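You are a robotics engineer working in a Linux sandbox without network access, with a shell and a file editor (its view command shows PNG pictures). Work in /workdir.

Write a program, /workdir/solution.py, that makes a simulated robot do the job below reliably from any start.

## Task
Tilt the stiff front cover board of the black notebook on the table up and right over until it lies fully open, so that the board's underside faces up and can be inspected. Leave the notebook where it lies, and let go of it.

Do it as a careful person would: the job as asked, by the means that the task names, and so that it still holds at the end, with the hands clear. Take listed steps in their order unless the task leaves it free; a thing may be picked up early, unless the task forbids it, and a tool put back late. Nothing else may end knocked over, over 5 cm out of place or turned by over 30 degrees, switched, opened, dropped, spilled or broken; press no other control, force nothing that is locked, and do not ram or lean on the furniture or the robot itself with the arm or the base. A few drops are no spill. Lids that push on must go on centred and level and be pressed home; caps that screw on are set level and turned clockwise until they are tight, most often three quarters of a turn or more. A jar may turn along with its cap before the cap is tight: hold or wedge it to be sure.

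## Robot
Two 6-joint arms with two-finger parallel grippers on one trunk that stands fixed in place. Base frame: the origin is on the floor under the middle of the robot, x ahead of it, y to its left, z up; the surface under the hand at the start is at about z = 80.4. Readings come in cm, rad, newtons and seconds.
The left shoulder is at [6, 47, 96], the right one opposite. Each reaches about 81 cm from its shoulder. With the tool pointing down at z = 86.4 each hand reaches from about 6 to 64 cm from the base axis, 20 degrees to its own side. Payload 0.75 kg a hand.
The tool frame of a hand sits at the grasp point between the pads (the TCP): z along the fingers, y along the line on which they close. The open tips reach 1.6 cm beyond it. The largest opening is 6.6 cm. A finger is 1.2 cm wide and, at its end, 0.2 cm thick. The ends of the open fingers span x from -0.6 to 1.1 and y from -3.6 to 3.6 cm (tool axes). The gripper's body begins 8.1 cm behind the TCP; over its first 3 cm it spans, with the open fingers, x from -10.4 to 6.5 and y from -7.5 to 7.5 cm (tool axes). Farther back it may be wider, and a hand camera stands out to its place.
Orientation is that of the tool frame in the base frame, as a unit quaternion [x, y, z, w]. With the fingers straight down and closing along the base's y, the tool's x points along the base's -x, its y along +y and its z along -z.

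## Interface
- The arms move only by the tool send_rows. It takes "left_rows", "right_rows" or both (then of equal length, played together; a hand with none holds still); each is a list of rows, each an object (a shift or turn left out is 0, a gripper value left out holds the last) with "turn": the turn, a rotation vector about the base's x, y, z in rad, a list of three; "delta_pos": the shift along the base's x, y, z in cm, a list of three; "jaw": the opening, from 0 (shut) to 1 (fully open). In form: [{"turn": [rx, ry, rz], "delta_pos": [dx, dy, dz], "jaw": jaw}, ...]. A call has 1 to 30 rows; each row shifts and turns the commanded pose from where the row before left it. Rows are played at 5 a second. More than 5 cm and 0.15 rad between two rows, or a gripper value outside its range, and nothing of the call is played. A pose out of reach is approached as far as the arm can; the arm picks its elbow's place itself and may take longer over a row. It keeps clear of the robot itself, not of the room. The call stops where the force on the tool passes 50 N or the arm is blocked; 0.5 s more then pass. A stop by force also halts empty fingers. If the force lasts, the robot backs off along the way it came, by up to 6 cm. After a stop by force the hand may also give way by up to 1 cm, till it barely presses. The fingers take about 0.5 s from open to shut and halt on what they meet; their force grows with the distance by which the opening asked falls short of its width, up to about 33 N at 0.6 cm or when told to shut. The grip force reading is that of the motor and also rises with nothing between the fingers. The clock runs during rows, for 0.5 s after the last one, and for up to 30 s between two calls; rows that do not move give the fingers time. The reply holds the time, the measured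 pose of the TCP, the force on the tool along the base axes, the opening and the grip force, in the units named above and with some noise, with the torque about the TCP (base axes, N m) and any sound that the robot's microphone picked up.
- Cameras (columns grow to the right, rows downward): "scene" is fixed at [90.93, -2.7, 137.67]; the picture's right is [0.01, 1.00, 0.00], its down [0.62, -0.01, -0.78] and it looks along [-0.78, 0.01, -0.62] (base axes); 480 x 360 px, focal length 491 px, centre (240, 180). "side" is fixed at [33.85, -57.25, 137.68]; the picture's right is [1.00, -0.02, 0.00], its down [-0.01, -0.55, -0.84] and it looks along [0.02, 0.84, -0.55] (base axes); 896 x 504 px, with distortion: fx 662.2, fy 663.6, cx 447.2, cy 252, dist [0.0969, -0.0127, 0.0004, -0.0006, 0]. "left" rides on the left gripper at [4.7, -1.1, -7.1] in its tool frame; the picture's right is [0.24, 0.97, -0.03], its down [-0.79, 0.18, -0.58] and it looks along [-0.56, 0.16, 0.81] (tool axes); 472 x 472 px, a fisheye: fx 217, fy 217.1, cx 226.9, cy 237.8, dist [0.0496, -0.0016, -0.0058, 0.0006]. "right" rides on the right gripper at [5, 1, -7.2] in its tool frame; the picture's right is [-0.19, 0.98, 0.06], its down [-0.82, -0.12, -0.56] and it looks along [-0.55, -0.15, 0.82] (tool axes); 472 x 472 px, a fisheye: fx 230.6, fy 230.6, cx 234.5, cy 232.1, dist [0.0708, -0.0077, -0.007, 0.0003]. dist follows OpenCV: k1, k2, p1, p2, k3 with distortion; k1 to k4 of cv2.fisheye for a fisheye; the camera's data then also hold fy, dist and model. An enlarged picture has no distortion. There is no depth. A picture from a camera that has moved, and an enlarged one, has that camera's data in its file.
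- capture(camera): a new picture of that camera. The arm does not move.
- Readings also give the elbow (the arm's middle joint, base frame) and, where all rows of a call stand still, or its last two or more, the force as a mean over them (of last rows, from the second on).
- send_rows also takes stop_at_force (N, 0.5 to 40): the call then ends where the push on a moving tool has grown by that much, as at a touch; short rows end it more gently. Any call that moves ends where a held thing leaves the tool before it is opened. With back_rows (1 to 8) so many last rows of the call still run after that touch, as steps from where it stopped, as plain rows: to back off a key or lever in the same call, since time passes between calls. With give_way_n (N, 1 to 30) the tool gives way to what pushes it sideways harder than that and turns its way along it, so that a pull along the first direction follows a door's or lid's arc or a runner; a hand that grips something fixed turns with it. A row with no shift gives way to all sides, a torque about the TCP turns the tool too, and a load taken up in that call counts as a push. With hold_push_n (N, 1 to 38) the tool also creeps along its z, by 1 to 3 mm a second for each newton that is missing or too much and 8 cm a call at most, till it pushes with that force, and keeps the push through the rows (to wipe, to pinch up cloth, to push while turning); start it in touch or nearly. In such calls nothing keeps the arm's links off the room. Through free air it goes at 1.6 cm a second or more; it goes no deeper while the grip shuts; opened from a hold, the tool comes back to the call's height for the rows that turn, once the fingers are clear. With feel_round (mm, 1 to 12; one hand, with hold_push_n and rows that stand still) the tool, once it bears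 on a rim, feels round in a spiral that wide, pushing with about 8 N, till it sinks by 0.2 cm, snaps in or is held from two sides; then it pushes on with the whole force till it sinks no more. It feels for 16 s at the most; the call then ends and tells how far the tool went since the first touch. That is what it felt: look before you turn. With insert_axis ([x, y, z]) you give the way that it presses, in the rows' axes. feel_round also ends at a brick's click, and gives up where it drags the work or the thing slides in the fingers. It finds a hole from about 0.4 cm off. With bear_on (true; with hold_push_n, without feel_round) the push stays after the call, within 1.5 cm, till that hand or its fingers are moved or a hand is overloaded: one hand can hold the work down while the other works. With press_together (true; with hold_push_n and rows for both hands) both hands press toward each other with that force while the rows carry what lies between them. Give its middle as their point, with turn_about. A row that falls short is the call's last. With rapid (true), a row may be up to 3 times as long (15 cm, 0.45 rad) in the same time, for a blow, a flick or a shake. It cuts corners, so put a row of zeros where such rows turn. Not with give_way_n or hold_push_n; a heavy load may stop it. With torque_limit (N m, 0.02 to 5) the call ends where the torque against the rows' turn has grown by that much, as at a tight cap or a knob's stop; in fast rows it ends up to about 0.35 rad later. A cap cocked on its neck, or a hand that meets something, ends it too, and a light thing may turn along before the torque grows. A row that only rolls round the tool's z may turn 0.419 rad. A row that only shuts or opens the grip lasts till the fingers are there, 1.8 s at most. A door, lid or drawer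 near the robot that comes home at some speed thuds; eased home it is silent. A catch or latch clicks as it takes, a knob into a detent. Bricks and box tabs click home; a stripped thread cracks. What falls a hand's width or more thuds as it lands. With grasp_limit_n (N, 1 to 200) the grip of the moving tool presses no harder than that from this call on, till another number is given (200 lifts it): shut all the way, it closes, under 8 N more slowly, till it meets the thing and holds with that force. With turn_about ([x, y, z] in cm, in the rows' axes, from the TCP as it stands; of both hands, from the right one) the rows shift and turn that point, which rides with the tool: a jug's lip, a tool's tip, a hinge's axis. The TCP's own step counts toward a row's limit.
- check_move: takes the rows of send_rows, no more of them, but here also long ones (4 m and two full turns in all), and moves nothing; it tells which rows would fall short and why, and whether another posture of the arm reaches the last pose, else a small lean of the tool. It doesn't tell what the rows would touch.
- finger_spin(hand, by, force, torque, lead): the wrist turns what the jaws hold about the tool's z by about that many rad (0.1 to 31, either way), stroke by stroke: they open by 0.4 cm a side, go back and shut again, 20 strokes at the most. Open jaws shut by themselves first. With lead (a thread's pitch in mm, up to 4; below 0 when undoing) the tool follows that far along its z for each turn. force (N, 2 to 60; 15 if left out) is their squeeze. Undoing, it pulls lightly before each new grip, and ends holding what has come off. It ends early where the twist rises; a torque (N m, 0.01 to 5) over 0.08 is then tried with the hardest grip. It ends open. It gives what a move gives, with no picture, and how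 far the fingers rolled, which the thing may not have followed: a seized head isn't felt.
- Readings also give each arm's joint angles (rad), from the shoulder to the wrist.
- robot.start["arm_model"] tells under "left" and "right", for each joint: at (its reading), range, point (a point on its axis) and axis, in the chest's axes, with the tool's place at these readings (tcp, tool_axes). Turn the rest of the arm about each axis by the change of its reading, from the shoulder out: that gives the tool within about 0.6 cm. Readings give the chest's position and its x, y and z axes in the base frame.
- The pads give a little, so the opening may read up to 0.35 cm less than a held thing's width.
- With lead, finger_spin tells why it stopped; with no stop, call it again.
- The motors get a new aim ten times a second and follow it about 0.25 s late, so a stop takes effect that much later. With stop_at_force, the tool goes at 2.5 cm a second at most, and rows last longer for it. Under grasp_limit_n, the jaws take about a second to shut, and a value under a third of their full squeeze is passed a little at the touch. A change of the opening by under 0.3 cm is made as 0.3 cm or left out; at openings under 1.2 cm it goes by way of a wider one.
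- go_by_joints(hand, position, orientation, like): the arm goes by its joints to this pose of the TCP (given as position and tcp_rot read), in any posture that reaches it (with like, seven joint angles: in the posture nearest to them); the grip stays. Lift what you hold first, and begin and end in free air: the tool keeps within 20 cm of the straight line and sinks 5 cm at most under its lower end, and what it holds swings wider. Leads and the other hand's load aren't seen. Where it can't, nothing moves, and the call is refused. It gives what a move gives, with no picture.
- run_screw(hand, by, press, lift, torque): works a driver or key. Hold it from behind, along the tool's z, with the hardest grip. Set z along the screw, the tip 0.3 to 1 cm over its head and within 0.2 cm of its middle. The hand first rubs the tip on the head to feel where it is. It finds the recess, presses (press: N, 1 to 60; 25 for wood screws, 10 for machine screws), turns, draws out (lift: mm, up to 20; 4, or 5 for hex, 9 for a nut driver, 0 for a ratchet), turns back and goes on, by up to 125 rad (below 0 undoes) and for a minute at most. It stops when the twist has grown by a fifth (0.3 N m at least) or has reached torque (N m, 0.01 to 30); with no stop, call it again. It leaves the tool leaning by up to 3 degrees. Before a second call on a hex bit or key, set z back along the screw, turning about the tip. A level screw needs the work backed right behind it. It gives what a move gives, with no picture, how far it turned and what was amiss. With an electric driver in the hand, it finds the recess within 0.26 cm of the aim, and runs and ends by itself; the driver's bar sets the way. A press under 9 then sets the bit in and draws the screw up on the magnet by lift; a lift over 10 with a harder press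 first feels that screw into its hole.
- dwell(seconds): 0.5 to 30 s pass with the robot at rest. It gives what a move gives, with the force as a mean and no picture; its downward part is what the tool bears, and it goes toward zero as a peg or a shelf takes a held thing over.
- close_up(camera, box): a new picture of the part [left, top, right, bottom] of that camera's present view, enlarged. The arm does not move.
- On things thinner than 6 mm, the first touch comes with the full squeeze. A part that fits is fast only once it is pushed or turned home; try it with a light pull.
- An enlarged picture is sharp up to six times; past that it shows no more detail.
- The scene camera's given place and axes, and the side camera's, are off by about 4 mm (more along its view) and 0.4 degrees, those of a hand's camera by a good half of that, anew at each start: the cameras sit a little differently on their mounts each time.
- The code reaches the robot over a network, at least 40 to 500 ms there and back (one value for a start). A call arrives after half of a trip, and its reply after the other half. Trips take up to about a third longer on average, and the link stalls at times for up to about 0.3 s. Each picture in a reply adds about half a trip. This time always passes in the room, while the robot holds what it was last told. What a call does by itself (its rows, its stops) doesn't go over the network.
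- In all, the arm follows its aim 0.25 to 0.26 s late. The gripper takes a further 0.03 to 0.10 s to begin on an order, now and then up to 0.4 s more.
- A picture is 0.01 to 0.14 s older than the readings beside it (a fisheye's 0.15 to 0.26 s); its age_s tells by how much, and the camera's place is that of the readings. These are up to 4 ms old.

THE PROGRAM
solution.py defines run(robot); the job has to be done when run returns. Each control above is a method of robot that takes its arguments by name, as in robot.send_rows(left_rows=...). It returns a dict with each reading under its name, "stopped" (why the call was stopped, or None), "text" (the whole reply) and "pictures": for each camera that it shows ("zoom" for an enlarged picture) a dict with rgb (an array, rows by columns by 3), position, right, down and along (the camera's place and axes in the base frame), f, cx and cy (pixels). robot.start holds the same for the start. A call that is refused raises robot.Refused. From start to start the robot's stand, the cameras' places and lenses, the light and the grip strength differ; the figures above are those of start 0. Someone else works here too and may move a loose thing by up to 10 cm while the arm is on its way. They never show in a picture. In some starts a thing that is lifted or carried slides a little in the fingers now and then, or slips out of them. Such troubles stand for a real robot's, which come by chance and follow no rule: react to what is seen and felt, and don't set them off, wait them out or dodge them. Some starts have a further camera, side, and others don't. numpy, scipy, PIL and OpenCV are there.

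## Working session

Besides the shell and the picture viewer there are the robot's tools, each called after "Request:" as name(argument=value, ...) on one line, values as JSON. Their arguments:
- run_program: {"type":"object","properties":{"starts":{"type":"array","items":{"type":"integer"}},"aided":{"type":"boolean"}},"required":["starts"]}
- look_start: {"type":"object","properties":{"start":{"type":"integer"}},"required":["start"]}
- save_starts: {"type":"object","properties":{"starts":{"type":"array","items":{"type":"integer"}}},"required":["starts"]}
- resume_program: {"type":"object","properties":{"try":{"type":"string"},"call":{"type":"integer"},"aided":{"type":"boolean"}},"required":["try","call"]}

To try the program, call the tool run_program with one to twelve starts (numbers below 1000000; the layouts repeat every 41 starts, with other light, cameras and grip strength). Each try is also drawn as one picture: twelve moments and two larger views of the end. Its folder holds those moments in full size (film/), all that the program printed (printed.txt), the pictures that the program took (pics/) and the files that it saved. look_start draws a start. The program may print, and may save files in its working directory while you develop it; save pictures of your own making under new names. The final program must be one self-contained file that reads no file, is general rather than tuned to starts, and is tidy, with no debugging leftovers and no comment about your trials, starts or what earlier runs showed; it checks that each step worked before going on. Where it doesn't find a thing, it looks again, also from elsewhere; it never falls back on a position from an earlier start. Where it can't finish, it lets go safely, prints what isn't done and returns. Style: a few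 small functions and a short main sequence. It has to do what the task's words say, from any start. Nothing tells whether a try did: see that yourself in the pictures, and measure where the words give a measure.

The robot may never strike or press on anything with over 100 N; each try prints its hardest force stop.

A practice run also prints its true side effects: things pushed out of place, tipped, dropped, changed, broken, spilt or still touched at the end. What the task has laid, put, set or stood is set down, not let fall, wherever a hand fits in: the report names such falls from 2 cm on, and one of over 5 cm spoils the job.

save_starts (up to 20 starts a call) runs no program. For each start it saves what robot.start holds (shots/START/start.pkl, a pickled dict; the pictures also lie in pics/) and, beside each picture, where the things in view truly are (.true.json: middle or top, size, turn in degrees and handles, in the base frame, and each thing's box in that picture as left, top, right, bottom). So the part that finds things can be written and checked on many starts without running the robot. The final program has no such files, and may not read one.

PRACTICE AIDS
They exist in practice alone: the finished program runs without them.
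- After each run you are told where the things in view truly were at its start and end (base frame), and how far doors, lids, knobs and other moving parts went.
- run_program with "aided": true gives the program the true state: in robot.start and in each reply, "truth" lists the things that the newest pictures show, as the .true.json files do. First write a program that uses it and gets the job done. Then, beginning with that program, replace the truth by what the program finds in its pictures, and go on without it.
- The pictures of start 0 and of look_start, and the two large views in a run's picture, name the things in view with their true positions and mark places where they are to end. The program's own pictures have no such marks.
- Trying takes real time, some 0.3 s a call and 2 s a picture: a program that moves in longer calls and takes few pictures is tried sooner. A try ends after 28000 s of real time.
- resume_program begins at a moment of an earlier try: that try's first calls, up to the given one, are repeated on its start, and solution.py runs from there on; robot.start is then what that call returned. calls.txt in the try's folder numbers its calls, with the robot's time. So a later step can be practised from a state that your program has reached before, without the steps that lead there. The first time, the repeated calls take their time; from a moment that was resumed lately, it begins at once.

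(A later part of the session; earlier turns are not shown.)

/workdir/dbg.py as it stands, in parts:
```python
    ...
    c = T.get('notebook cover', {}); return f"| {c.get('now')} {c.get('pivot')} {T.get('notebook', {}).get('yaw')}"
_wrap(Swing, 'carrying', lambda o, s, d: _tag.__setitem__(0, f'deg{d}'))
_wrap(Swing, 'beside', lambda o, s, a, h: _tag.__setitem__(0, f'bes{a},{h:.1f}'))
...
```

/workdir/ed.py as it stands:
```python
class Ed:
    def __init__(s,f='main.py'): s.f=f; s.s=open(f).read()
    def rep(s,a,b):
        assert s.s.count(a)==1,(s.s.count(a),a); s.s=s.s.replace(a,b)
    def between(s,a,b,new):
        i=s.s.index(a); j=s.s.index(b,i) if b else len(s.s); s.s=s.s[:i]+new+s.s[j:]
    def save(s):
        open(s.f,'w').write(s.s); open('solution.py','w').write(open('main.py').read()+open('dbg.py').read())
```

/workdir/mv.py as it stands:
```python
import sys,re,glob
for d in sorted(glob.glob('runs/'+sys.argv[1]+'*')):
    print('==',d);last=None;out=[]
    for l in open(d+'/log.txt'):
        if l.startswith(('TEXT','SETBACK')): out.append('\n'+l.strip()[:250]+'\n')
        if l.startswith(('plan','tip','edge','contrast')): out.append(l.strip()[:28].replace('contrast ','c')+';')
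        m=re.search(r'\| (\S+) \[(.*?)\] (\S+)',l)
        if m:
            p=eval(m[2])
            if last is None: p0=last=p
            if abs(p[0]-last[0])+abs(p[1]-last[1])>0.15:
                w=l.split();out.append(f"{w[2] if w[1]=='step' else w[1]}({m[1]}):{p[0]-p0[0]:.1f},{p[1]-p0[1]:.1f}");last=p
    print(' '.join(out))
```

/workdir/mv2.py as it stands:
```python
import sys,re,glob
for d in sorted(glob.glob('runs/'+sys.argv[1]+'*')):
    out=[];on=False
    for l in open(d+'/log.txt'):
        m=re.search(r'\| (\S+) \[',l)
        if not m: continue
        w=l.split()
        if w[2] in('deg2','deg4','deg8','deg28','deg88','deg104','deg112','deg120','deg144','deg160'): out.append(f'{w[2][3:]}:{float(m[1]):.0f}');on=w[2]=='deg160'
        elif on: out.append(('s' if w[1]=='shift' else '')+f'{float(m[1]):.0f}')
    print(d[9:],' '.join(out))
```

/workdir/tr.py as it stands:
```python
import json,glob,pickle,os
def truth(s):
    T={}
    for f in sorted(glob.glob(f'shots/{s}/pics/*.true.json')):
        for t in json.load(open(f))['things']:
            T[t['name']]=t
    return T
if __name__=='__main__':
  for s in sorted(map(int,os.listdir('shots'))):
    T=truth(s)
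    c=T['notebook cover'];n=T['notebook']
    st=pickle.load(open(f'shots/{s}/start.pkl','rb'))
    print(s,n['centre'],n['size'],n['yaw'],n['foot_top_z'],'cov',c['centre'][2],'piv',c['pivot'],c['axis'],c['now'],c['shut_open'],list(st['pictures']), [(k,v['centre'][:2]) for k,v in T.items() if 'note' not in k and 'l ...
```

Request:
run_program(starts=[166,248,125,43,1,8], aided=true)

```text
start 166: the program ran to its end; ended at 142 s after 94 calls; force stops 0; side effects: none; picture: runs/025_start166/film.png
truly, at the start (base frame, cm): notebook cover middle [40.4, 67.4, 77.7], turned to -0.0 degrees (shut 0.0, open 180.0); jewelry box lid middle [56.4, 37.2, 83.0], turned to -0.0 degrees (shut 0.0, open 102.0); jewelry box middle [56.4, 37.2, 79.3], turned 65.0 degrees; notebook middle [40.4, 67.4, 77.0], turned -179.0 degrees
truly, at the end (base frame, cm): notebook cover middle [55.7, 65.0, 77.5], turned to 179.9 degrees (shut 0.0, open 180.0); jewelry box lid middle [56.4, 37.2, 83.0], turned to -0.0 degrees (shut 0.0, open 102.0); jewelry box middle [56.4, 37.2, 79.3], turned 65.0 degrees
truly, parts that move: notebook cover turns from 0 (shut) to 180 (open) degrees: -0 at the start, -0 to 179.9 on the way, 179.9 at the end; jewelry box lid turns from 0 (shut) to 102 (open) degrees: -0 at the start, -0 to -0 on the way, -0 at the end; right table drawer slides from 0 (shut) to 320 (open) mm: 0 at the start, 0 to 0 on the way, 0 at the end
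The cover lies fully open.

start 248: the program ran to its end; ended at 123 s after 88 calls; force stops 0; side effects: none; picture: runs/025_start248/film.png
truly, at the start (base frame, cm): notebook cover middle [40.4, 67.4, 77.7], turned to -0.0 degrees (shut 0.0, open 180.0); jewelry box lid middle [56.4, 37.2, 83.0], turned to -0.0 degrees (shut 0.0, open 102.0); jewelry box middle [56.5, 37.2, 79.3], turned 65.0 degrees; notebook middle [40.4, 67.4, 77.0], turned -179.0 degrees
truly, at the end (base frame, cm): notebook cover middle [56.3, 66.6, 77.5], turned to 179.9 degrees (shut 0.0, open 180.0); jewelry box lid middle [56.4, 37.2, 83.0], turned to -0.0 degrees (shut 0.0, open 102.0); jewelry box middle [56.5, 37.2, 79.3], turned 65.0 degrees
truly, parts that move: notebook cover turns from 0 (shut) to 180 (open) degrees: -0 at the start, -0 to 179.9 on the way, 179.9 at the end; jewelry box lid turns from 0 (shut) to 102 (open) degrees: -0 at the start, -0 to -0 on the way, -0 at the end
The cover lies fully open.

start 125: the program ran to its end; ended at 141 s after 91 calls; force stops 0; side effects: none; picture: runs/025_start125/film.png
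truly, at the start (base frame, cm): notebook cover middle [40.4, 67.4, 77.7], turned to -0.0 degrees (shut 0.0, open 180.0); jewelry box lid middle [56.4, 37.2, 83.0], turned to -0.0 degrees (shut 0.0, open 102.0); jewelry box middle [56.4, 37.2, 79.3], turned 65.0 degrees; notebook middle [40.4, 67.4, 77.0], turned -179.0 degrees
truly, at the end (base frame, cm): notebook cover middle [56.1, 65.1, 77.5], turned to 179.9 degrees (shut 0.0, open 180.0); jewelry box lid middle [56.4, 37.2, 83.0], turned to -0.0 degrees (shut 0.0, open 102.0); jewelry box middle [56.4, 37.2, 79.3], turned 65.0 degrees
truly, parts that move: notebook cover turns from 0 (shut) to 180 (open) degrees: -0 at the start, -0 to 179.9 on the way, 179.9 at the end; jewelry box lid turns from 0 (shut) to 102 (open) degrees: -0 at the start, -0 to -0 on the way, -0 at the end
The cover lies fully open.

start 43: the program ran to its end; ended at 143 s after 88 calls; force stops 0; side effects: none; picture: runs/025_start43/film.png
truly, at the start (base frame, cm): notebook cover middle [40.4, 67.4, 77.7], turned to -0.0 degrees (shut 0.0, open 180.0); jewelry box lid middle [56.4, 37.2, 83.0], turned to -0.0 degrees (shut 0.0, open 102.0); jewelry box middle [56.5, 37.2, 79.3], turned 65.0 degrees; notebook middle [40.4, 67.4, 77.0], turned -179.0 degrees
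truly, at the end (base frame, cm): notebook cover middle [56.4, 64.7, 77.5], turned to 180.0 degrees (shut 0.0, open 180.0); jewelry box lid middle [56.4, 37.2, 83.0], turned to -0.0 degrees (shut 0.0, open 102.0); jewelry box middle [56.5, 37.2, 79.3], turned 65.0 degrees
truly, parts that move: notebook cover turns from 0 (shut) to 180 (open) degrees: -0 at the start, -0 to 180 on the way, 180 at the end; jewelry box lid turns from 0 (shut) to 102 (open) degrees: -0 at the start, -0 to -0 on the way, -0 at the end; right table drawer slides from 0 (shut) to 320 (open) mm: 0 at the start, 0 to 0 on the way, 0 at the end
The cover lies fully open.

start 1: the program ran to its end; ended at 107 s after 86 calls; force stops 0; side effects: none; picture: runs/025_start1/film.png
truly, at the start (base frame, cm): notebook cover middle [31.5, -0.1, 73.1], turned to -0.0 degrees (shut 0.0, open 180.0); notebook middle [31.5, -0.1, 72.5], turned -173.0 degrees; red bangle middle [48.8, 20.6, 72.6], turned 97.0 degrees; jewelry box lid middle [52.5, -30.9, 78.3], turned to -0.0 degrees (shut 0.0, open 102.0); jewelry box middle [52.6, -30.9, 74.8], turned 82.0 degrees; gray sock middle [67.8, 3.8, 72.8], its own corners (two of the hem, then the upper outer ends) [[82.7, -6.7, 73.1], [70.4, 11.2, 72.8], [50.7, 9.4, 72.8], [51.5, 2.8, 73.1]], the middle of its top edge [73.4, 1.8, 72.3], 100% lying open
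truly, at the end (base frame, cm): notebook cover middle [45.1, 0.3, 73.0], turned to 179.6 degrees (shut 0.0, open 180.0); jewelry box lid middle [52.5, -30.9, 78.3], turned to -0.0 degrees (shut 0.0, open 102.0); jewelry box middle [52.6, -30.9, 74.8], turned 82.0 degrees; red bangle middle [48.8, 20.6, 72.6], turned 97.0 degrees
truly, parts that move: notebook cover turns from 0 (shut) to 180 (open) degrees: -0 at the start, -0 to 179.6 on the way, 179.6 at the end; jewelry box lid turns from 0 (shut) to 102 (open) degrees: -0 at the start, -0 to -0 on the way, -0 at the end
The cover lies fully open.

start 8: the program ran to its end; ended at 139 s after 103 calls; force stops 0; side effects: none; picture: runs/025_start8/film.png
truly, at the start (base frame, cm): notebook cover middle [43.0, 5.7, 81.5], turned to -0.0 degrees (shut 0.0, open 180.0); notebook middle [43.0, 5.7, 80.8], turned 173.0 degrees; jewelry box lid middle [54.4, -31.9, 87.3], turned to -0.0 degrees (shut 0.0, open 102.0); jewelry box middle [54.4, -31.9, 83.3], turned 106.0 degrees; right table drawer middle [45.5, 3.3, 68.8], slid to 3.82 (shut 0.0, open 34.3); red bangle middle [67.2, 23.7, 80.8], turned 83.0 degrees
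truly, at the end (base frame, cm): notebook cover middle [58.9, 3.0, 81.3], turned to 179.9 degrees (shut 0.0, open 180.0); jewelry box lid middle [54.4, -31.9, 87.3], turned to -0.0 degrees (shut 0.0, open 102.0); jewelry box middle [54.4, -31.9, 83.3], turned 106.0 degrees; notebook middle [41.9, 4.5, 80.8], turned 175.0 degrees
truly, parts that move: notebook cover turns from 0 (shut) to 180 (open) degrees: -0 at the start, -0 to 179.9 on the way, 179.9 at the end; jewelry box lid turns from 0 (shut) to 102 (open) degrees: -0 at the start, -0 to -0 on the way, -0 at the end; right table drawer slides from 0 (shut) to 343 (open) mm: 38.2 at the start, 38.2 to 38.2 on the way, 38.2 at the end
The cover lies fully open.
```

```bash
cd /workdir && python mv.py 025 | cut -c1-600; python mv2.py 025 | cut -c1-150; grep -h ^cand runs/025*/log.txt | tr '\n' ';'
```

```text
== runs/025_start1
plan left 1 0.26 0 [0.7  0.7; tip [ 0.13 -0.11  0.56]; edge -0.06; deg28.0(26.4):0.0,-0.5 c48 5.06; deg160.0(161.0):-0.2,-0.8 c160 4.79; deg166.0(166.9):-0.4,-1.0 shift(170.9):-0.4,-1.2 deg166.0(167.6):-0.6,-1.4 c180 4.78; c180 2.82; c180 4.47; c180 3.71;
== runs/025_start125
plan left 1 1.38 0 [0.7  0.7; tip [ 0.23 -0.22 -0.28]; edge -0.02; deg28.0(26.8):0.1,-0.4 c48 3.99; deg160.0(165.2):-0.1,-1.8 c160 4.5; deg166.0(172.2):-0.1,-2.0 deg166.0(179.9):-0.1,-2.2 c180 3.37; c180 0.0; c180 0.0; c180 3.24;
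== runs/025_start166
plan left 1 1.56 0 [0.71 0.7; tip [ 0.07 -0.07  0.3 ]; edge 0.0; deg28.0(24.7):0.1,-0.4 c48 3.9; deg104.0(111.2):0.0,-0.5 deg160.0(170.6):-0.4,-1.8 c160 3.52; deg166.0(177.7):-0.5,-2.0 deg166.0(179.9):-0.6,-2.2 c180 3.83; c180 0.0; c180 0.0; c180 2.91;
== runs/025_start248
plan left 1 1.45 0 [0.7  0.7; tip [-0.12  0.1   0.38]; edge -0.02; deg28.0(24.8):0.0,-0.2 c48 3.92; deg160.0(164.5):-0.1,-0.7 c160 4.05; deg166.0(174.3):-0.1,-0.9 c180 3.46; c180 0.0; c180 0.0; c180 3.96;
== runs/025_start43
plan left 1 1.33 0 [0.7  0.7; tip [ 0.08 -0.08 -0.15]; edge -0.04; deg28.0(26.1):0.2,-1.4 deg32.0(30.7):0.5,-1.6 c48 4.0; deg56.0(52.4):0.6,-1.8 deg120.0(127.0):0.4,-2.0 deg160.0(180.0):0.0,-2.7 c160 4.48; deg166.0(179.9):0.1,-2.8 c180 3.26; c180 0.0; c180 0.0; c180 3.99;
== runs/025_start8
plan left 1 0.21 0 [0.7  0.7; tip [ 0.1  -0.11 -0.08]; edge -0.02; deg28.0(27.1):0.0,-0.4 c48 4.9; deg160.0(160.5):-0.5,-0.8 c160 3.91; deg166.0(164.8):-0.6,-0.9 shift(175.8):-0.7,-1.0 deg166.0(177.1):-1.1,-1.0 c180 3.31; c180 0.0; c180 0.0; c180 3.86;
start1 
start125 
start166 
start248 
start43 
start8 
cand left 1 0.26 0.021;cand left -1 6.97 0.058;cand right 1 11.62 0.067;cand right -1 0.26 0.088;cand left 1 1.38 0.008;cand left -1 0.11 0.227;cand left 1 1.56 0.0;cand left -1 0.1 0.168;cand left 1 1.45 0.021;cand left -1 0.11 0.071;cand left 1 1.33 0.004;cand left -1 0.13 0.235;cand left 1 0.21 0.004;cand left -1 14.1 0.086;cand right -1 0.57 0.239;
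```

```bash
cd /workdir && sed -i "s/f'deg{d}'/f'deg{d:.0f}'/" dbg.py && cat > e7.py <<'EOF'
from ed import Ed
e=Ed()
e.rep('np.interp(degrees, [0, 28, 76], [0.45, 1.6, 3.5])','np.interp(degrees, [0, 28, 76, 112, 172], [0.45, 1.6, 3.5, 3.5, 1.7])')
e.save()
EOF
python e7.py; python t5.py 166 9 11| grep l+1
```

```text
166 [40.4  67.4  76.4   0.01 15.9   1.36] l+1 1.5 0.004 | l-1 0.1 0.176 | r+1 583.3 0.196 | r-1 392.0 0.018 t 2.9
9 [41.8  -8.3  81.8  -0.11 15.7   1.36] l+1 0.8 0.017 | l-1 75.7 0.048 | r+1 2.9 0.055 | r-1 0.1 0.239 t 4.4
11 [42.9  -7.2  80.7  -0.12 17.2   1.35] l+1 0.8 0.000 | l-1 91.6 0.071 | r+1 3.3 0.071 | r-1 0.0 0.244 t 4.4
```

Request:
run_program(starts=[166,125,43,1,8,9], aided=true)

```text
start 166: the program ran to its end; ended at 141 s after 95 calls; force stops 0; side effects: none; picture: runs/026_start166/film.png
truly, at the start (base frame, cm): notebook cover middle [40.4, 67.4, 77.7], turned to -0.0 degrees (shut 0.0, open 180.0); jewelry box lid middle [56.4, 37.2, 83.0], turned to -0.0 degrees (shut 0.0, open 102.0); jewelry box middle [56.4, 37.2, 79.3], turned 65.0 degrees; notebook middle [40.4, 67.4, 77.0], turned -179.0 degrees
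truly, at the end (base frame, cm): notebook cover middle [55.7, 66.0, 77.5], turned to 179.9 degrees (shut 0.0, open 180.0); jewelry box lid middle [56.4, 37.2, 83.0], turned to -0.0 degrees (shut 0.0, open 102.0); jewelry box middle [56.4, 37.2, 79.3], turned 65.0 degrees
truly, parts that move: notebook cover turns from 0 (shut) to 180 (open) degrees: -0 at the start, -0 to 179.9 on the way, 179.9 at the end; jewelry box lid turns from 0 (shut) to 102 (open) degrees: -0 at the start, -0 to -0 on the way, -0 at the end; right table drawer slides from 0 (shut) to 320 (open) mm: 0 at the start, 0 to 0 on the way, 0 at the end
The cover lies fully open.

start 125: the program ran to its end; ended at 138 s after 90 calls; force stops 0; side effects: none; picture: runs/026_start125/film.png
truly, at the start (base frame, cm): notebook cover middle [40.4, 67.4, 77.7], turned to -0.0 degrees (shut 0.0, open 180.0); jewelry box lid middle [56.4, 37.2, 83.0], turned to -0.0 degrees (shut 0.0, open 102.0); jewelry box middle [56.4, 37.2, 79.3], turned 65.0 degrees; notebook middle [40.4, 67.4, 77.0], turned -179.0 degrees
truly, at the end (base frame, cm): notebook cover middle [56.3, 66.1, 77.5], turned to 179.9 degrees (shut 0.0, open 180.0); jewelry box lid middle [56.4, 37.2, 83.0], turned to -0.0 degrees (shut 0.0, open 102.0); jewelry box middle [56.4, 37.2, 79.3], turned 65.0 degrees
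truly, parts that move: notebook cover turns from 0 (shut) to 180 (open) degrees: -0 at the start, -0 to 179.9 on the way, 179.9 at the end; jewelry box lid turns from 0 (shut) to 102 (open) degrees: -0 at the start, -0 to -0 on the way, -0 at the end
The cover lies fully open.

start 43: the program ran to its end; ended at 148 s after 92 calls; force stops 0; side effects: none; picture: runs/026_start43/film.png
truly, at the start (base frame, cm): notebook cover middle [40.4, 67.4, 77.7], turned to -0.0 degrees (shut 0.0, open 180.0); jewelry box lid middle [56.4, 37.2, 83.0], turned to -0.0 degrees (shut 0.0, open 102.0); jewelry box middle [56.5, 37.2, 79.3], turned 65.0 degrees; notebook middle [40.4, 67.4, 77.0], turned -179.0 degrees
truly, at the end (base frame, cm): notebook cover middle [56.3, 65.2, 77.5], turned to 179.9 degrees (shut 0.0, open 180.0); jewelry box lid middle [56.4, 37.2, 83.0], turned to -0.0 degrees (shut 0.0, open 102.0); jewelry box middle [56.5, 37.2, 79.3], turned 65.0 degrees
truly, parts that move: notebook cover turns from 0 (shut) to 180 (open) degrees: -0 at the start, -0 to 179.9 on the way, 179.9 at the end; jewelry box lid turns from 0 (shut) to 102 (open) degrees: -0 at the start, -0 to -0 on the way, -0 at the end; right table drawer slides from 0 (shut) to 320 (open) mm: 0 at the start, 0 to 0 on the way, 0 at the end
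The cover lies fully open.

start 1: the program ran to its end; ended at 107 s after 91 calls; force stops 0; side effects: none; picture: runs/026_start1/film.png
truly, at the start (base frame, cm): notebook cover middle [31.5, -0.1, 73.1], turned to -0.0 degrees (shut 0.0, open 180.0); notebook middle [31.5, -0.1, 72.5], turned -173.0 degrees; red bangle middle [48.8, 20.6, 72.6], turned 97.0 degrees; jewelry box lid middle [52.5, -30.9, 78.3], turned to -0.0 degrees (shut 0.0, open 102.0); jewelry box middle [52.6, -30.9, 74.8], turned 82.0 degrees; gray sock middle [67.8, 3.8, 72.8], its own corners (two of the hem, then the upper outer ends) [[82.7, -6.7, 73.1], [70.4, 11.2, 72.8], [50.7, 9.4, 72.8], [51.5, 2.8, 73.1]], the middle of its top edge [73.4, 1.8, 72.3], 100% lying open
truly, at the end (base frame, cm): notebook cover middle [45.1, 0.7, 73.0], turned to 179.6 degrees (shut 0.0, open 180.0); jewelry box lid middle [52.5, -30.9, 78.3], turned to -0.0 degrees (shut 0.0, open 102.0); jewelry box middle [52.6, -30.9, 74.8], turned 82.0 degrees; red bangle middle [48.8, 20.6, 72.6], turned 97.0 degrees
truly, parts that move: notebook cover turns from 0 (shut) to 180 (open) degrees: -0 at the start, -0 to 179.6 on the way, 179.6 at the end; jewelry box lid turns from 0 (shut) to 102 (open) degrees: -0 at the start, -0 to -0 on the way, -0 at the end
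The cover lies fully open.

start 8: the program ran to its end; ended at 137 s after 105 calls; force stops 0; side effects: none; picture: runs/026_start8/film.png
truly, at the start (base frame, cm): notebook cover middle [43.0, 5.7, 81.5], turned to -0.0 degrees (shut 0.0, open 180.0); notebook middle [43.0, 5.7, 80.8], turned 173.0 degrees; jewelry box lid middle [54.4, -31.9, 87.3], turned to -0.0 degrees (shut 0.0, open 102.0); jewelry box middle [54.4, -31.9, 83.3], turned 106.0 degrees; right table drawer middle [45.5, 3.3, 68.8], slid to 3.82 (shut 0.0, open 34.3); red bangle middle [67.2, 23.7, 80.8], turned 83.0 degrees
truly, at the end (base frame, cm): notebook cover middle [59.7, 4.3, 81.3], turned to 179.9 degrees (shut 0.0, open 180.0); jewelry box lid middle [54.4, -31.9, 87.3], turned to -0.0 degrees (shut 0.0, open 102.0); jewelry box middle [54.4, -31.9, 83.3], turned 106.0 degrees; notebook middle [42.6, 5.4, 80.8], turned 177.0 degrees
truly, parts that move: notebook cover turns from 0 (shut) to 180 (open) degrees: -0 at the start, -0 to 179.9 on the way, 179.9 at the end; jewelry box lid turns from 0 (shut) to 102 (open) degrees: -0 at the start, -0 to -0 on the way, -0 at the end; right table drawer slides from 0 (shut) to 343 (open) mm: 38.2 at the start, 38.2 to 38.2 on the way, 38.2 at the end
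The cover lies fully open.

start 9: the program ran to its end; ended at 124 s after 93 calls; force stops 0; side effects: none; picture: runs/026_start9/film.png
truly, at the start (base frame, cm): notebook cover middle [41.8, -8.3, 83.1], turned to -0.0 degrees (shut 0.0, open 180.0); notebook middle [41.8, -8.3, 82.4], turned 174.0 degrees; red bangle middle [66.1, 10.2, 82.5], turned 84.0 degrees; jewelry box lid middle [54.9, -40.0, 89.0], turned to -0.0 degrees (shut 0.0, open 102.0); jewelry box middle [54.9, -40.0, 85.0], turned 50.0 degrees
truly, at the end (base frame, cm): notebook cover middle [56.8, -10.0, 82.9], turned to 179.5 degrees (shut 0.0, open 180.0); jewelry box lid middle [54.9, -40.0, 89.0], turned to -0.0 degrees (shut 0.0, open 102.0); notebook middle [41.2, -9.0, 82.4], turned 176.0 degrees; jewelry box middle [54.9, -40.0, 85.0], turned 50.0 degrees
truly, parts that move: notebook cover turns from 0 (shut) to 180 (open) degrees: -0 at the start, -0 to 179.5 on the way, 179.5 at the end; jewelry box lid turns from 0 (shut) to 102 (open) degrees: -0 at the start, -0 to -0 on the way, -0 at the end; right table drawer slides from 0 (shut) to 347 (open) mm: -0 at the start, -0 to -0 on the way, -0 at the end
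The cover lies fully open.
```

```bash
cd /workdir && python mv.py 026 | cut -c1-600; python mv2.py 026 | cut -c1-150
```

```text
== runs/026_start1
plan left 1 0.26 0 [0.7  0.7; tip [ 0.1  -0.09  0.58]; edge -0.06; deg28(25.6):-0.1,-0.4 c48 5.14; c160 4.8; deg166(162.2):-0.3,-0.6 shift(165.8):-0.4,-0.7 shift(175.6):-0.4,-0.9 deg166(174.0):-0.6,-1.1 c180 4.74; c180 2.83; c180 4.46; c180 3.72;
== runs/026_start125
plan left 1 1.39 0 [0.7  0.7; tip [ 0.27 -0.25 -0.31]; edge -0.04; deg28(24.0):0.1,-0.4 c48 3.81; deg160(155.4):0.1,-1.1 c160 4.29; deg166(159.9):0.0,-1.2 deg166(179.9):0.0,-1.4 c180 3.38; c180 0.0; c180 0.0; c180 3.24;
== runs/026_start166
plan left 1 1.53 0 [0.71 0.7; tip [ 0.07 -0.08  0.27]; edge 0.0; deg28(24.2):0.0,-0.4 c48 3.84; deg112(116.3):0.0,-0.6 deg160(165.1):-0.5,-1.4 c160 3.36; deg166(179.9):-0.6,-1.5 c180 3.85; c180 0.0; c180 0.0; c180 2.92;
== runs/026_start43
plan left 1 1.34 0 [0.7  0.7; tip [ 0.07 -0.08 -0.15]; edge -0.04; deg28(26.7):0.3,-1.5 deg32(30.3):0.5,-1.8 deg44(41.0):0.7,-1.9 c48 3.85; deg112(118.1):0.5,-2.1 deg120(128.7):0.3,-2.1 deg160(179.9):-0.1,-2.5 c160 4.58; 
TEXT None ['left hand out of reach, approached as far as the arm can: row 3 (row 3: joint 2 at its end (1 is at the shoulder); short by 0.5 cm and 0.0 rad)', "left joints allow a turn about the tool's z of: [5.585, -0.349]"]
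 c180 3.27; c180 0.0; c180 0.0; c180 4.0;
== runs/026_start8
plan left 1 0.19 0 [0.7  0.7; tip [ 0.13 -0.14 -0.12]; edge -0.02; deg28(27.4):0.0,-0.3 c48 4.94; c160 3.96; deg166(161.4):-0.2,-0.2 shift(165.7):-0.3,-0.3 shift(177.6):-0.4,-0.4 shift(177.8):-0.6,-0.4 deg166(177.1):-0.9,-0.5 deg166(179.9):-0.4,0.1 c180 3.27; c180 0.0; c180 0.0; c180 3.84;
== runs/026_start9
plan left 1 0.86 0 [0.7  0.7; tip [ 0.35 -0.36 -0.14]; edge -0.02; c48 4.18; deg160(149.4):-0.1,-0.2 c160 4.54; deg166(162.7):-0.7,-0.2 shift(163.7):-0.6,-0.3 c180 4.14; c180 3.68; c180 0.0; c180 3.11;
start1 28:26 88:86 104:88 112:90 120:94 160:158 162 s166 s168 s170 s172 s174 s175 s175 s176 s176 s176 s176 s176 s176 s176 s176 s176 s176 s177 s176 s17
start125 28:24 88:84 104:98 112:108 120:116 160:155 160 s160 s160 s162 s162 s162 s162 s162 s162 s160 s158 180 180 180 180 180 180 180
start166 28:24 88:90 104:111 112:116 120:125 160:165 180 s180 s180 s180 s180 s180 s180 s180 s180 s180 s180 180 180 180 180 180 180 180
start43 28:27 88:83 104:92 112:118 120:129 160:180 180 s180 s180 s180 s180 s180 s180 s180 s180 s180 s180 180 180 180 180 180 180 180
start8 28:27 88:83 104:89 112:90 120:96 160:156 161 s163 s166 s166 s171 s171 s174 s175 s178 s178 s178 s178 s178 s178 s178 s178 s178 s178 s178 s178 s17
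start9 28:25 88:83 104:86 112:88 120:91 160:149 163 s164 s164 s164 s163 s163 s163 s163 s164 s164 s164 s162 s159 165 164 180 180 180 180 180
```

```bash
cd /workdir && cat -n main.py | sed -n 1,360p
```

```text
     1	"""Open the front cover of the black notebook.
     2	
     3	One fingertip slips under the board where it overhangs the pages at a short edge.
     4	The board then rides loosely between the fingers while the hand follows its arc,
     5	so that the arm's errors don't drag the notebook. Lengths are in cm.
     6	"""
     7	import contextlib
     8	
     9	import cv2
    10	import numpy as np
    11	from scipy.ndimage import map_coordinates
    12	from scipy.optimize import least_squares
    13	from scipy.spatial.transform import Rotation
    14	
    15	UP = np.array([0.0, 0.0, 1.0])
    16	FINGERS_DOWN = np.diag([-1.0, 1.0, -1.0])
    17	HANDS = ("left", "right")
    18	FULL_GAP = 6.6
    19	TIP_X, TIP_Z, TIP_THICKNESS = 0.45, 1.6, 0.2
    20	A5_WIDTH, A5_SHAPE = 15.3, 1.37  # first guess of the board's width and length per width
    21	THICKNESS_PER_WIDTH = 0.085
    22	PAST_UPRIGHT = 120  # degrees; from here on the cover's weight opens it
    23	BODY = np.array([[x, side * y, z] for side in (1, -1) for x, y, z in (  # the gripper's outer corners
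    24	    (3, 7.5, -8.1), (-2, 7.5, -8.1), (0, 7, -11), (6.5, 2, -8), (-10.4, 2.5, -10), (-11, 2.5, -13), (0, 4, -16))])
    25	
    26	
    27	class Setback(Exception):
    28	    """A step did not work."""
    29	
    30	
    31	def turn(vector):
    32	    return Rotation.from_rotvec(vector).as_matrix()
    33	
    34	
    35	def turn_vector(matrix):
    36	    return Rotation.from_matrix(matrix).as_rotvec()
    37	
    38	
    39	def unit(v):
    40	    return v / np.linalg.norm(v, axis=-1, keepdims=True)
    41	
    42	
    43	def damped_solve(matrix, goal):
    44	    return np.linalg.solve(matrix.T @ matrix + 1e-3 * np.eye(matrix.shape[1]), matrix.T @ goal)
    45	
    46	
    47	class Book:
    48	    """A notebook lying flat; `back` points to its spine."""
    49	
    50	    def __init__(self, x, y, z, yaw, width, shape):
    51	        self.values = np.array([x, y, z, yaw, width, shape])
    52	        self.foot = self.values[:3]
    53	        self.width, self.length, self.height = width, width * shape, width * THICKNESS_PER_WIDTH
    54	        self.back = np.array([np.cos(yaw), np.sin(yaw), 0.0])
    55	        self.along = np.cross(UP, self.back)
    56	
    57	    def at(self, a, b, height=0.0):
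    58	        """Points given in half widths toward the spine and half lengths along it."""
    59	        return (self.foot + np.multiply.outer(a, self.back) * self.width / 2
    60	                + np.multiply.outer(b, self.along) * self.length / 2 + height * UP)
    61	
    62	    def corners(self, height=0.0):
    63	        return self.at([-1, 1, 1, -1], [-1, -1, 1, 1], height)
    64	
    65	    def lies_like(self, other, within):
    66	        return np.linalg.norm(self.foot - other.foot) < within and np.linalg.norm(self.back - other.back) < 0.05
    67	
    68	    def cover_axes(self, degrees):
    69	        """The ways from the hinge along the cover and out of its face, when it is opened so far."""
    70	        return np.array([-self.back, UP]) @ turn(np.radians(degrees) * self.along).T
    71	
    72	    def on_cover(self, degrees, radius, b):
    73	        """Points of the cover; radius is in widths from the hinge."""
    74	        spoke = self.cover_axes(degrees)[0]
    75	        return self.at(1, b, 0.85 * self.height) + np.multiply.outer(radius, spoke) * self.width
    76	
    77	
    78	# ---------------------------------------------------------------- the arms
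    79	
    80	class Arm:
    81	    """Kinematics and motion of one arm, with allowance for its joints' friction."""
    82	    JOINTS = [0, 1, 3, 4, 5, 6]
    83	
    84	    def __init__(self, robot, hand):
    85	        model, chest = robot.start["arm_model"][hand], np.array(robot.start["chest position"])
    86	        self.robot, self.hand = robot, hand
    87	        self.axes, points, self.zero, self.limits = (
    88	            np.array(model[key])[self.JOINTS] for key in ("axis", "point", "at", "range"))
    89	        self.limits[[2, 4], 0] = 0.3, 0.1  # neither elbow nor wrist goes straight
    90	        self.easy_range = self.limits + np.outer([0.12, 0.12, 0.3, 0.12, 0.15, 0.15], [1, -1])
    91	        self.points = points + chest
    92	        self.tool = model["tcp"] + chest, np.array(model["tool_axes"]).T
    93	        self.read(robot.start)
    94	        self.aim = self.pose
    95	        self.lags = np.zeros((2, 6))  # how far each joint trails its aim going down and up
    96	
    97	    def read(self, reply):
    98	        self.pose = (np.array(reply[self.hand + "_position"]),
    99	                     Rotation.from_quat(reply[self.hand + "_tcp_rot"]).as_matrix())
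   100	        self.joints = np.array(reply[self.hand + "_joint angles"])[self.JOINTS]
   101	        self.gap = reply[self.hand + "_grip_width"]
   102	        self.force = np.array(reply[self.hand + "_wrist_force"])
   103	
   104	    def forward(self, joints):
   105	        """The tool's position, rotation and Jacobian at these joint angles."""
   106	        rot, shift, points, axes = np.eye(3), np.zeros(3), [], []
   107	        for axis, point, step in zip(self.axes, self.points, turn(self.axes * (joints - self.zero)[:, None])):
   108	            points.append(rot @ point + shift)
   109	            axes.append(rot @ axis)
   110	            shift, rot = shift + rot @ (point - step @ point), rot @ step
   111	        place = rot @ self.tool[0] + shift
   112	        return place, rot @ self.tool[1], np.hstack([np.cross(axes, place - points), axes]).T
   113	
   114	    def inverse(self, pose, joints):
   115	        """Joint angles near the given ones for the pose; at a joint's end its rotation gives way."""
   116	        for _ in range(40):
   117	            place, rot, jacobian = self.forward(joints)
   118	            miss = np.r_[pose[0] - place, turn_vector(pose[1] @ rot.T)]
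   119	            step = damped_solve(jacobian, miss)
   120	            free = np.clip(joints + step, *self.limits.T) != joints
   121	            step = damped_solve(jacobian * free, miss)
   122	            if np.abs(step).max() < 1e-6:
   123	                break
   124	            joints = np.clip(joints + step * min(1, 0.3 / np.abs(step).max()), *self.limits.T)
   125	        return joints
   126	
   127	    def joint_change(self, pose, unwind=False):
   128	        """The change of the joints that leads from the measured pose to this one."""
   129	        return self.inverse(pose, self.zero if unwind else self.joints) - self.inverse(self.pose, self.joints)
   130	
   131	    def pose_after(self, change):
   132	        (p0, r0, _), (p1, r1, _) = self.forward(self.joints), self.forward(self.joints + change)
   133	        return self.pose[0] + p1 - p0, r1 @ r0.T @ self.pose[1]
   134	
   135	    def send(self, aims, gap=None, stride=2.5):
   136	        rows = []
   137	        for place, rot in aims:
   138	            shift, twist = place - self.aim[0], turn_vector(rot @ self.aim[1].T)
   139	            count = int(max(np.linalg.norm(shift) / stride, np.linalg.norm(twist) / 0.12)) + 1
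   140	            rows += [{"delta_pos": (shift / count).tolist(), "turn": (twist / count).tolist()}] * count
   141	            self.aim = place, rot
   142	        if gap is not None:
   143	            jaws = np.clip(np.linspace(self.gap, gap, len(rows) + 1)[1:] / FULL_GAP, 0, 1)
   144	            rows = [dict(row, jaw=float(jaw)) for row, jaw in zip(rows, jaws)]
   145	        for first in range(0, len(rows), 30):
   146	            reply = self.robot.send_rows(**{self.hand + "_rows": rows[first:first + 30]})
   147	            self.read(reply)
   148	            if reply["stopped"]:
   149	                break
   150	        if reply["stopped"] or np.linalg.norm(self.aim[0] - self.pose[0]) > 4.5:
   151	            self.aim = self.pose
   152	            raise Setback(f"the {self.hand} arm was held up")
   153	
   154	    def route(self, pose):
   155	        """The poses of a long move in which all joints turn evenly."""
   156	        change = self.joint_change(pose, unwind=True)
   157	        return [self.pose_after(change * part) for part in np.linspace(0, 1, 16)[1:]]
   158	
   159	    def travel(self, pose):
   160	        self.send(self.route(pose), FULL_GAP)
   161	        self.lags[:] = self.joint_change(self.aim)
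   162	
   163	    def rise(self, height):
   164	        """Shift the aim up or down, whether the hand follows or not."""
   165	        self.send([self.pose_after(self.joint_change((self.aim[0] + height * UP, self.aim[1])))])
   166	
   167	    def step(self, *poses, gap=None, stride=0.5):
   168	        """An exact move through the poses: each joint is aimed past its goal by as much as it has been trailing."""
   169	        before, aims, done, lead = self.pose, [], np.zeros(6), self.joint_change(self.aim)
   170	        trifle = 5e-4 + 0.05 * np.ptp(self.lags, axis=0)  # not worth turning a joint back for
   171	        for change in map(self.joint_change, poses):
   172	            lead, old_lead = np.select([change < done - trifle, change > done + trifle], self.lags, lead), lead
   173	            if np.abs(lead - old_lead).max() > 0.004:
   174	                aims.append(self.pose_after(done + lead))
   175	            aims.append(self.pose_after(change + lead))
   176	            done = change
   177	        self.send(aims, gap, stride)
   178	        moved, lag = -self.joint_change(before), self.joint_change(self.aim)
   179	        for known, way in zip(self.lags, (-1, 1)):
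   180	            known += (lag - known) * np.select([way * moved > 0.002, way * (lag - known) > 0], [0.5, 1.0])
   181	
   182	    def settle(self, pose, within):
   183	        for _ in range(10):
   184	            self.step(pose)
   185	            if np.abs(pose[0] - self.pose[0]).max() < within:
   186	                return
   187	        if np.abs(pose[0] - self.pose[0]).max() > 3 * within:
   188	            raise Setback("the hand does not come to its place")
   189	
   190	    def touch_down(self, depth, patience):
   191	        """Sink in short steps till the fingertip has stood still for so many of them."""
   192	        stalls = 0
   193	        for _ in range(int(depth / 0.3) + patience):
   194	            height = self.pose[0][2]
   195	            self.rise(-0.3)
   196	            stalls = stalls + 1 if height - self.pose[0][2] < 0.13 else 0
   197	            if stalls == patience:
   198	                return
   199	        raise Setback("the fingertip did not meet the table")
   200	
   201	    def lift_off(self):
   202	        """Rise in short steps till the fingertip is just free."""
   203	        height = self.pose[0][2]
   204	        for _ in range(20):
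   205	            self.rise(0.35)
   206	            if self.pose[0][2] > height + 0.3:
   207	                return
   208	        raise Setback("the fingertip does not come off the table")
   209	
   210	    def rest(self, ahead=26.0, inward=17.0):
   211	        """Go to a high pose, fingers down, given from the shoulder."""
   212	        shoulder = self.points[1]
   213	        self.travel((shoulder + [ahead, -inward * np.sign(shoulder[1]), 13.0], FINGERS_DOWN))
   214	
   215	
   216	# ---------------------------------------------------------------- seeing
   217	
   218	class View:
   219	    """One picture with its camera model. A hand's camera needs its arm, to mask the fingers."""
   220	
   221	    def __init__(self, picture, arm=None):
   222	        self.rgb = cv2.GaussianBlur(np.float32(picture["rgb"]), (0, 0), 0.8)
   223	        self.red, self.warmth = self.rgb[..., 0], self.rgb[..., 0] - self.rgb[..., 2]
   224	        warm = self.warmth >= min(np.percentile(self.warmth, 90), 25)
   225	        self.wood = np.median(self.rgb[warm & (self.red >= np.percentile(self.red[warm], 60))], axis=0)
   226	        self.eye = np.array(picture["position"], float)
   227	        self.axes = np.array([picture["right"], picture["down"], picture["along"]], float)
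   228	        self.centre = np.array([picture["cx"], picture["cy"]]) - 0.5
   229	        self.focal = np.array([picture["f"], picture.get("fy", picture["f"])])
   230	        self.angles, self.radii = self.lens(picture)
   231	        self.arm, self.pivot = arm, arm.pose[0] if arm else self.eye
   232	        self.hidden = np.zeros(self.red.shape, np.uint8)
   233	        if arm:
   234	            self.mask_fingers()
   235	
   236	    @staticmethod
   237	    def lens(picture):
   238	        """A table of a ray's angle off the axis against its radius in the picture."""
   239	        k = picture.get("dist", np.zeros(5))
   240	        if picture.get("model") == "fisheye":
   241	            t = np.linspace(0, 1.6, 800)
   242	            return t, t * (1 + k[0] * t**2 + k[1] * t**4 + k[2] * t**6 + k[3] * t**8)
   243	        t = np.linspace(0, 1.3, 800)
   244	        return np.arctan(t), np.maximum.accumulate(t * (1 + k[0] * t**2 + k[1] * t**4 + k[4] * t**6))
   245	
   246	    def mask_fingers(self):
   247	        place, rot = self.arm.pose
   248	        tip = [[x, self.arm.gap / 2 + y, 2.0] for x in (-0.5, 1.4) for y in (-0.3, 0.5)]
   249	        root = [[x, self.arm.gap / 2 + y, -6.0] for x in (-2.3, 3.8) for y in (-0.3, 2.6)]
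   250	        for side in (-1, 1):
   251	            finger = np.linspace(tip, root, 8).reshape(-1, 3) * [1, side, 1]
   252	            cv2.fillConvexPoly(self.hidden, cv2.convexHull(np.int32(self.project(finger @ rot.T + place))), 1)
   253	
   254	    def project(self, points):
   255	        d = (points - self.eye) @ self.axes.T
   256	        off = np.linalg.norm(d[..., :2], axis=-1, keepdims=True) + 1e-9
   257	        radius = np.interp(np.arctan2(off, d[..., 2:]), self.angles, self.radii)
   258	        return self.centre + self.focal * d[..., :2] / off * radius
   259	
   260	    def rays(self, pixels):
   261	        d = (pixels - self.centre) / self.focal
   262	        off = np.linalg.norm(d, axis=-1, keepdims=True) + 1e-9
   263	        angle = np.interp(off, self.radii, self.angles)
   264	        return np.concatenate([d / off * np.sin(angle), np.cos(angle)], -1) @ self.axes
   265	
   266	    def shows_table(self, points):
   267	        pixels = self.project(points)
   268	        return ((sample(self.rgb[..., 1], pixels) > 0.65 * self.wood[1])
   269	                & (sample(self.warmth, pixels) > 0.5 * (self.wood[0] - self.wood[2])))
   270	
   271	    def darkness(self, points):
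   272	        """1 where a large dark thing shows at the points, give or take the camera's error; -1 where none; 0 unseen."""
   273	        def disc(angle):
   274	            return cv2.getStructuringElement(cv2.MORPH_ELLIPSE, (2 * int(angle * self.focal[0]) + 1,) * 2)
   275	
   276	        rays = self.rays(np.indices(self.red.shape).T.swapaxes(0, 1)[..., ::-1])
   277	        seen = (self.hidden == 0) & (rays @ self.axes[2] > 0.55)
   278	        dark = cv2.morphologyEx(np.uint8(seen & (self.rgb[..., 1] < 0.65 * self.wood[1])), cv2.MORPH_OPEN, disc(0.012))
   279	        dark = cv2.dilate(dark, disc(0.04 if self.arm else 0.0125))
   280	        return np.round(sample(seen * (2.0 * dark - 1), self.project(points)))
   281	
   282	    def correct(self, skew):
   283	        """Turn the camera about the tool, as the hand truly stands."""
   284	        self.eye, self.axes = self.pivot + skew @ (self.eye - self.pivot), self.axes @ skew.T
   285	        return self
   286	
   287	
   288	def look(robot, camera, arm=None):
   289	    return View(robot.capture(camera=camera)["pictures"][camera], arm)
   290	
   291	
   292	def sample(image, pixels, outside=0):
   293	    return map_coordinates(image, [pixels[..., 1], pixels[..., 0]], order=1, cval=outside)
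   294	
   295	
   296	def dark_outlines(view):
   297	    """For each dark, colourless patch, the pixels at which it borders on the bright table."""
   298	    dark = (view.warmth < 0.4 * (view.wood[0] - view.wood[2])) & (view.red < 0.75 * view.wood[0])
   299	    dark = cv2.morphologyEx(np.uint8(dark & (view.hidden == 0)), cv2.MORPH_CLOSE, np.ones((5, 5), np.uint8))
   300	    dark = cv2.morphologyEx(dark, cv2.MORPH_OPEN, np.ones((3, 3), np.uint8))
   301	    _, labels, stats, _ = cv2.connectedComponentsWithStats(dark, connectivity=4)
   302	    for label in np.flatnonzero(stats[1:, cv2.CC_STAT_AREA] > 0.004 * dark.size) + 1:
   303	        colour = np.median(view.rgb[labels == label], axis=0)
   304	        if np.ptp(colour) > 0.3 * colour.max() + 8:
   305	            continue
   306	        contours, _ = cv2.findContours(np.uint8(labels == label), cv2.RETR_EXTERNAL, cv2.CHAIN_APPROX_NONE)
   307	        border = np.float64(contours[0][:, 0])
   308	        out = unit(np.roll(border, -4, 0) - np.roll(border, 4, 0) + 1e-6)[:, ::-1] * [-1, 1]
   309	        steps = np.arange(-4, 4.01, 0.25)
   310	        profile = sample(view.red, border[:, None] + steps[:, None] * out[:, None])
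   311	        slope = profile[:, 4:] - profile[:, :-4]
   312	        edge = border + steps[2:-2][slope.argmax(1), None] * out
   313	        good = (profile[:, -1] > 0.4 * view.wood[0]) & (slope.max(1) > 0.04 * view.wood[0])
   314	        good &= sample(view.hidden, edge + 2 * out) == 0
   315	        if good.sum() > 80:
   316	            yield edge[good]
   317	
   318	
   319	def misfit(book, eye, rays):
   320	    """The angle by which each ray passes outside each of the closed book's four sides."""
   321	    faces = [book.corners(height) - eye for height in (0.0, book.height)]
   322	    return np.minimum(*[rays @ unit(np.cross(face, np.roll(face, -1, 0))).T for face in faces])
   323	
   324	
   325	def fit(outlines, guess, slack=(50, 50, 50, 1, 1.5, 0.05)):
   326	    """Fit the book and the cameras' errors to (view, rays) pairs.
   327	
   328	    Gives the book and, for each view, its true turn and its rays' misfit in pixels.
   329	    """
   330	    def errors(x):
   331	        for (view, rays), error in zip(outlines, x[6:].reshape(-1, 6)):
   332	            shift, tilt = (0.7, 0.05) if view.arm else (0.4, 0.007)
   333	            skew = turn(tilt * error[3:])
   334	            eye = view.pivot + shift * error[:3] + skew @ (view.eye - view.pivot)
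   335	            yield skew, misfit(Book(*x[:6]), eye, rays @ skew.T) * view.focal[0]
   336	
   337	    def residuals(x, soft):
   338	        off = np.concatenate([pixels.max(1) for _, pixels in errors(x)])
   339	        return np.r_[0.5 * np.sign(off) * np.sqrt(np.log1p((off / soft)**2)), x[6:], (x[:6] - guess.values) / slack]
   340	
   341	    x = np.r_[guess.values, np.zeros(6 * len(outlines))]
   342	    for soft in (30.0, 5.0, 1.0):
   343	        x = least_squares(residuals, x, args=(soft,), max_nfev=20, x_scale="jac").x
   344	    return Book(*x[:6]), list(errors(x))
   345	
   346	
   347	def sight(view):
   348	    """The closed notebook as one picture shows it, (book, rays to its outline), or None."""
   349	    found = []
   350	    for edge in dark_outlines(view):
   351	        rays = view.rays(edge[np.linspace(0, len(edge) - 1, 160).astype(int)])
   352	        if rays[:, 2].max() > -0.08:
   353	            continue
   354	        centre, size, angle = cv2.minAreaRect(np.float32(rays[:, :2] / -rays[:, 2:]))
   355	        yaw = np.radians((angle + 90 * (size[0] < size[1])) % 180 - 90)
   356	        foot = view.eye + np.r_[centre, -1] * A5_WIDTH * (1 + A5_SHAPE) / sum(size)
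   357	        if min(size) < 0.45 * max(size) or not (15 < foot[0] < 85 and 45 < foot[2] < 105):
   358	            continue
   359	        book, [(_, pixels)] = fit([(view, rays)], Book(*foot, yaw, A5_WIDTH, A5_SHAPE))
   360	        on = np.abs(pixels.max(1)) < 1.5
```

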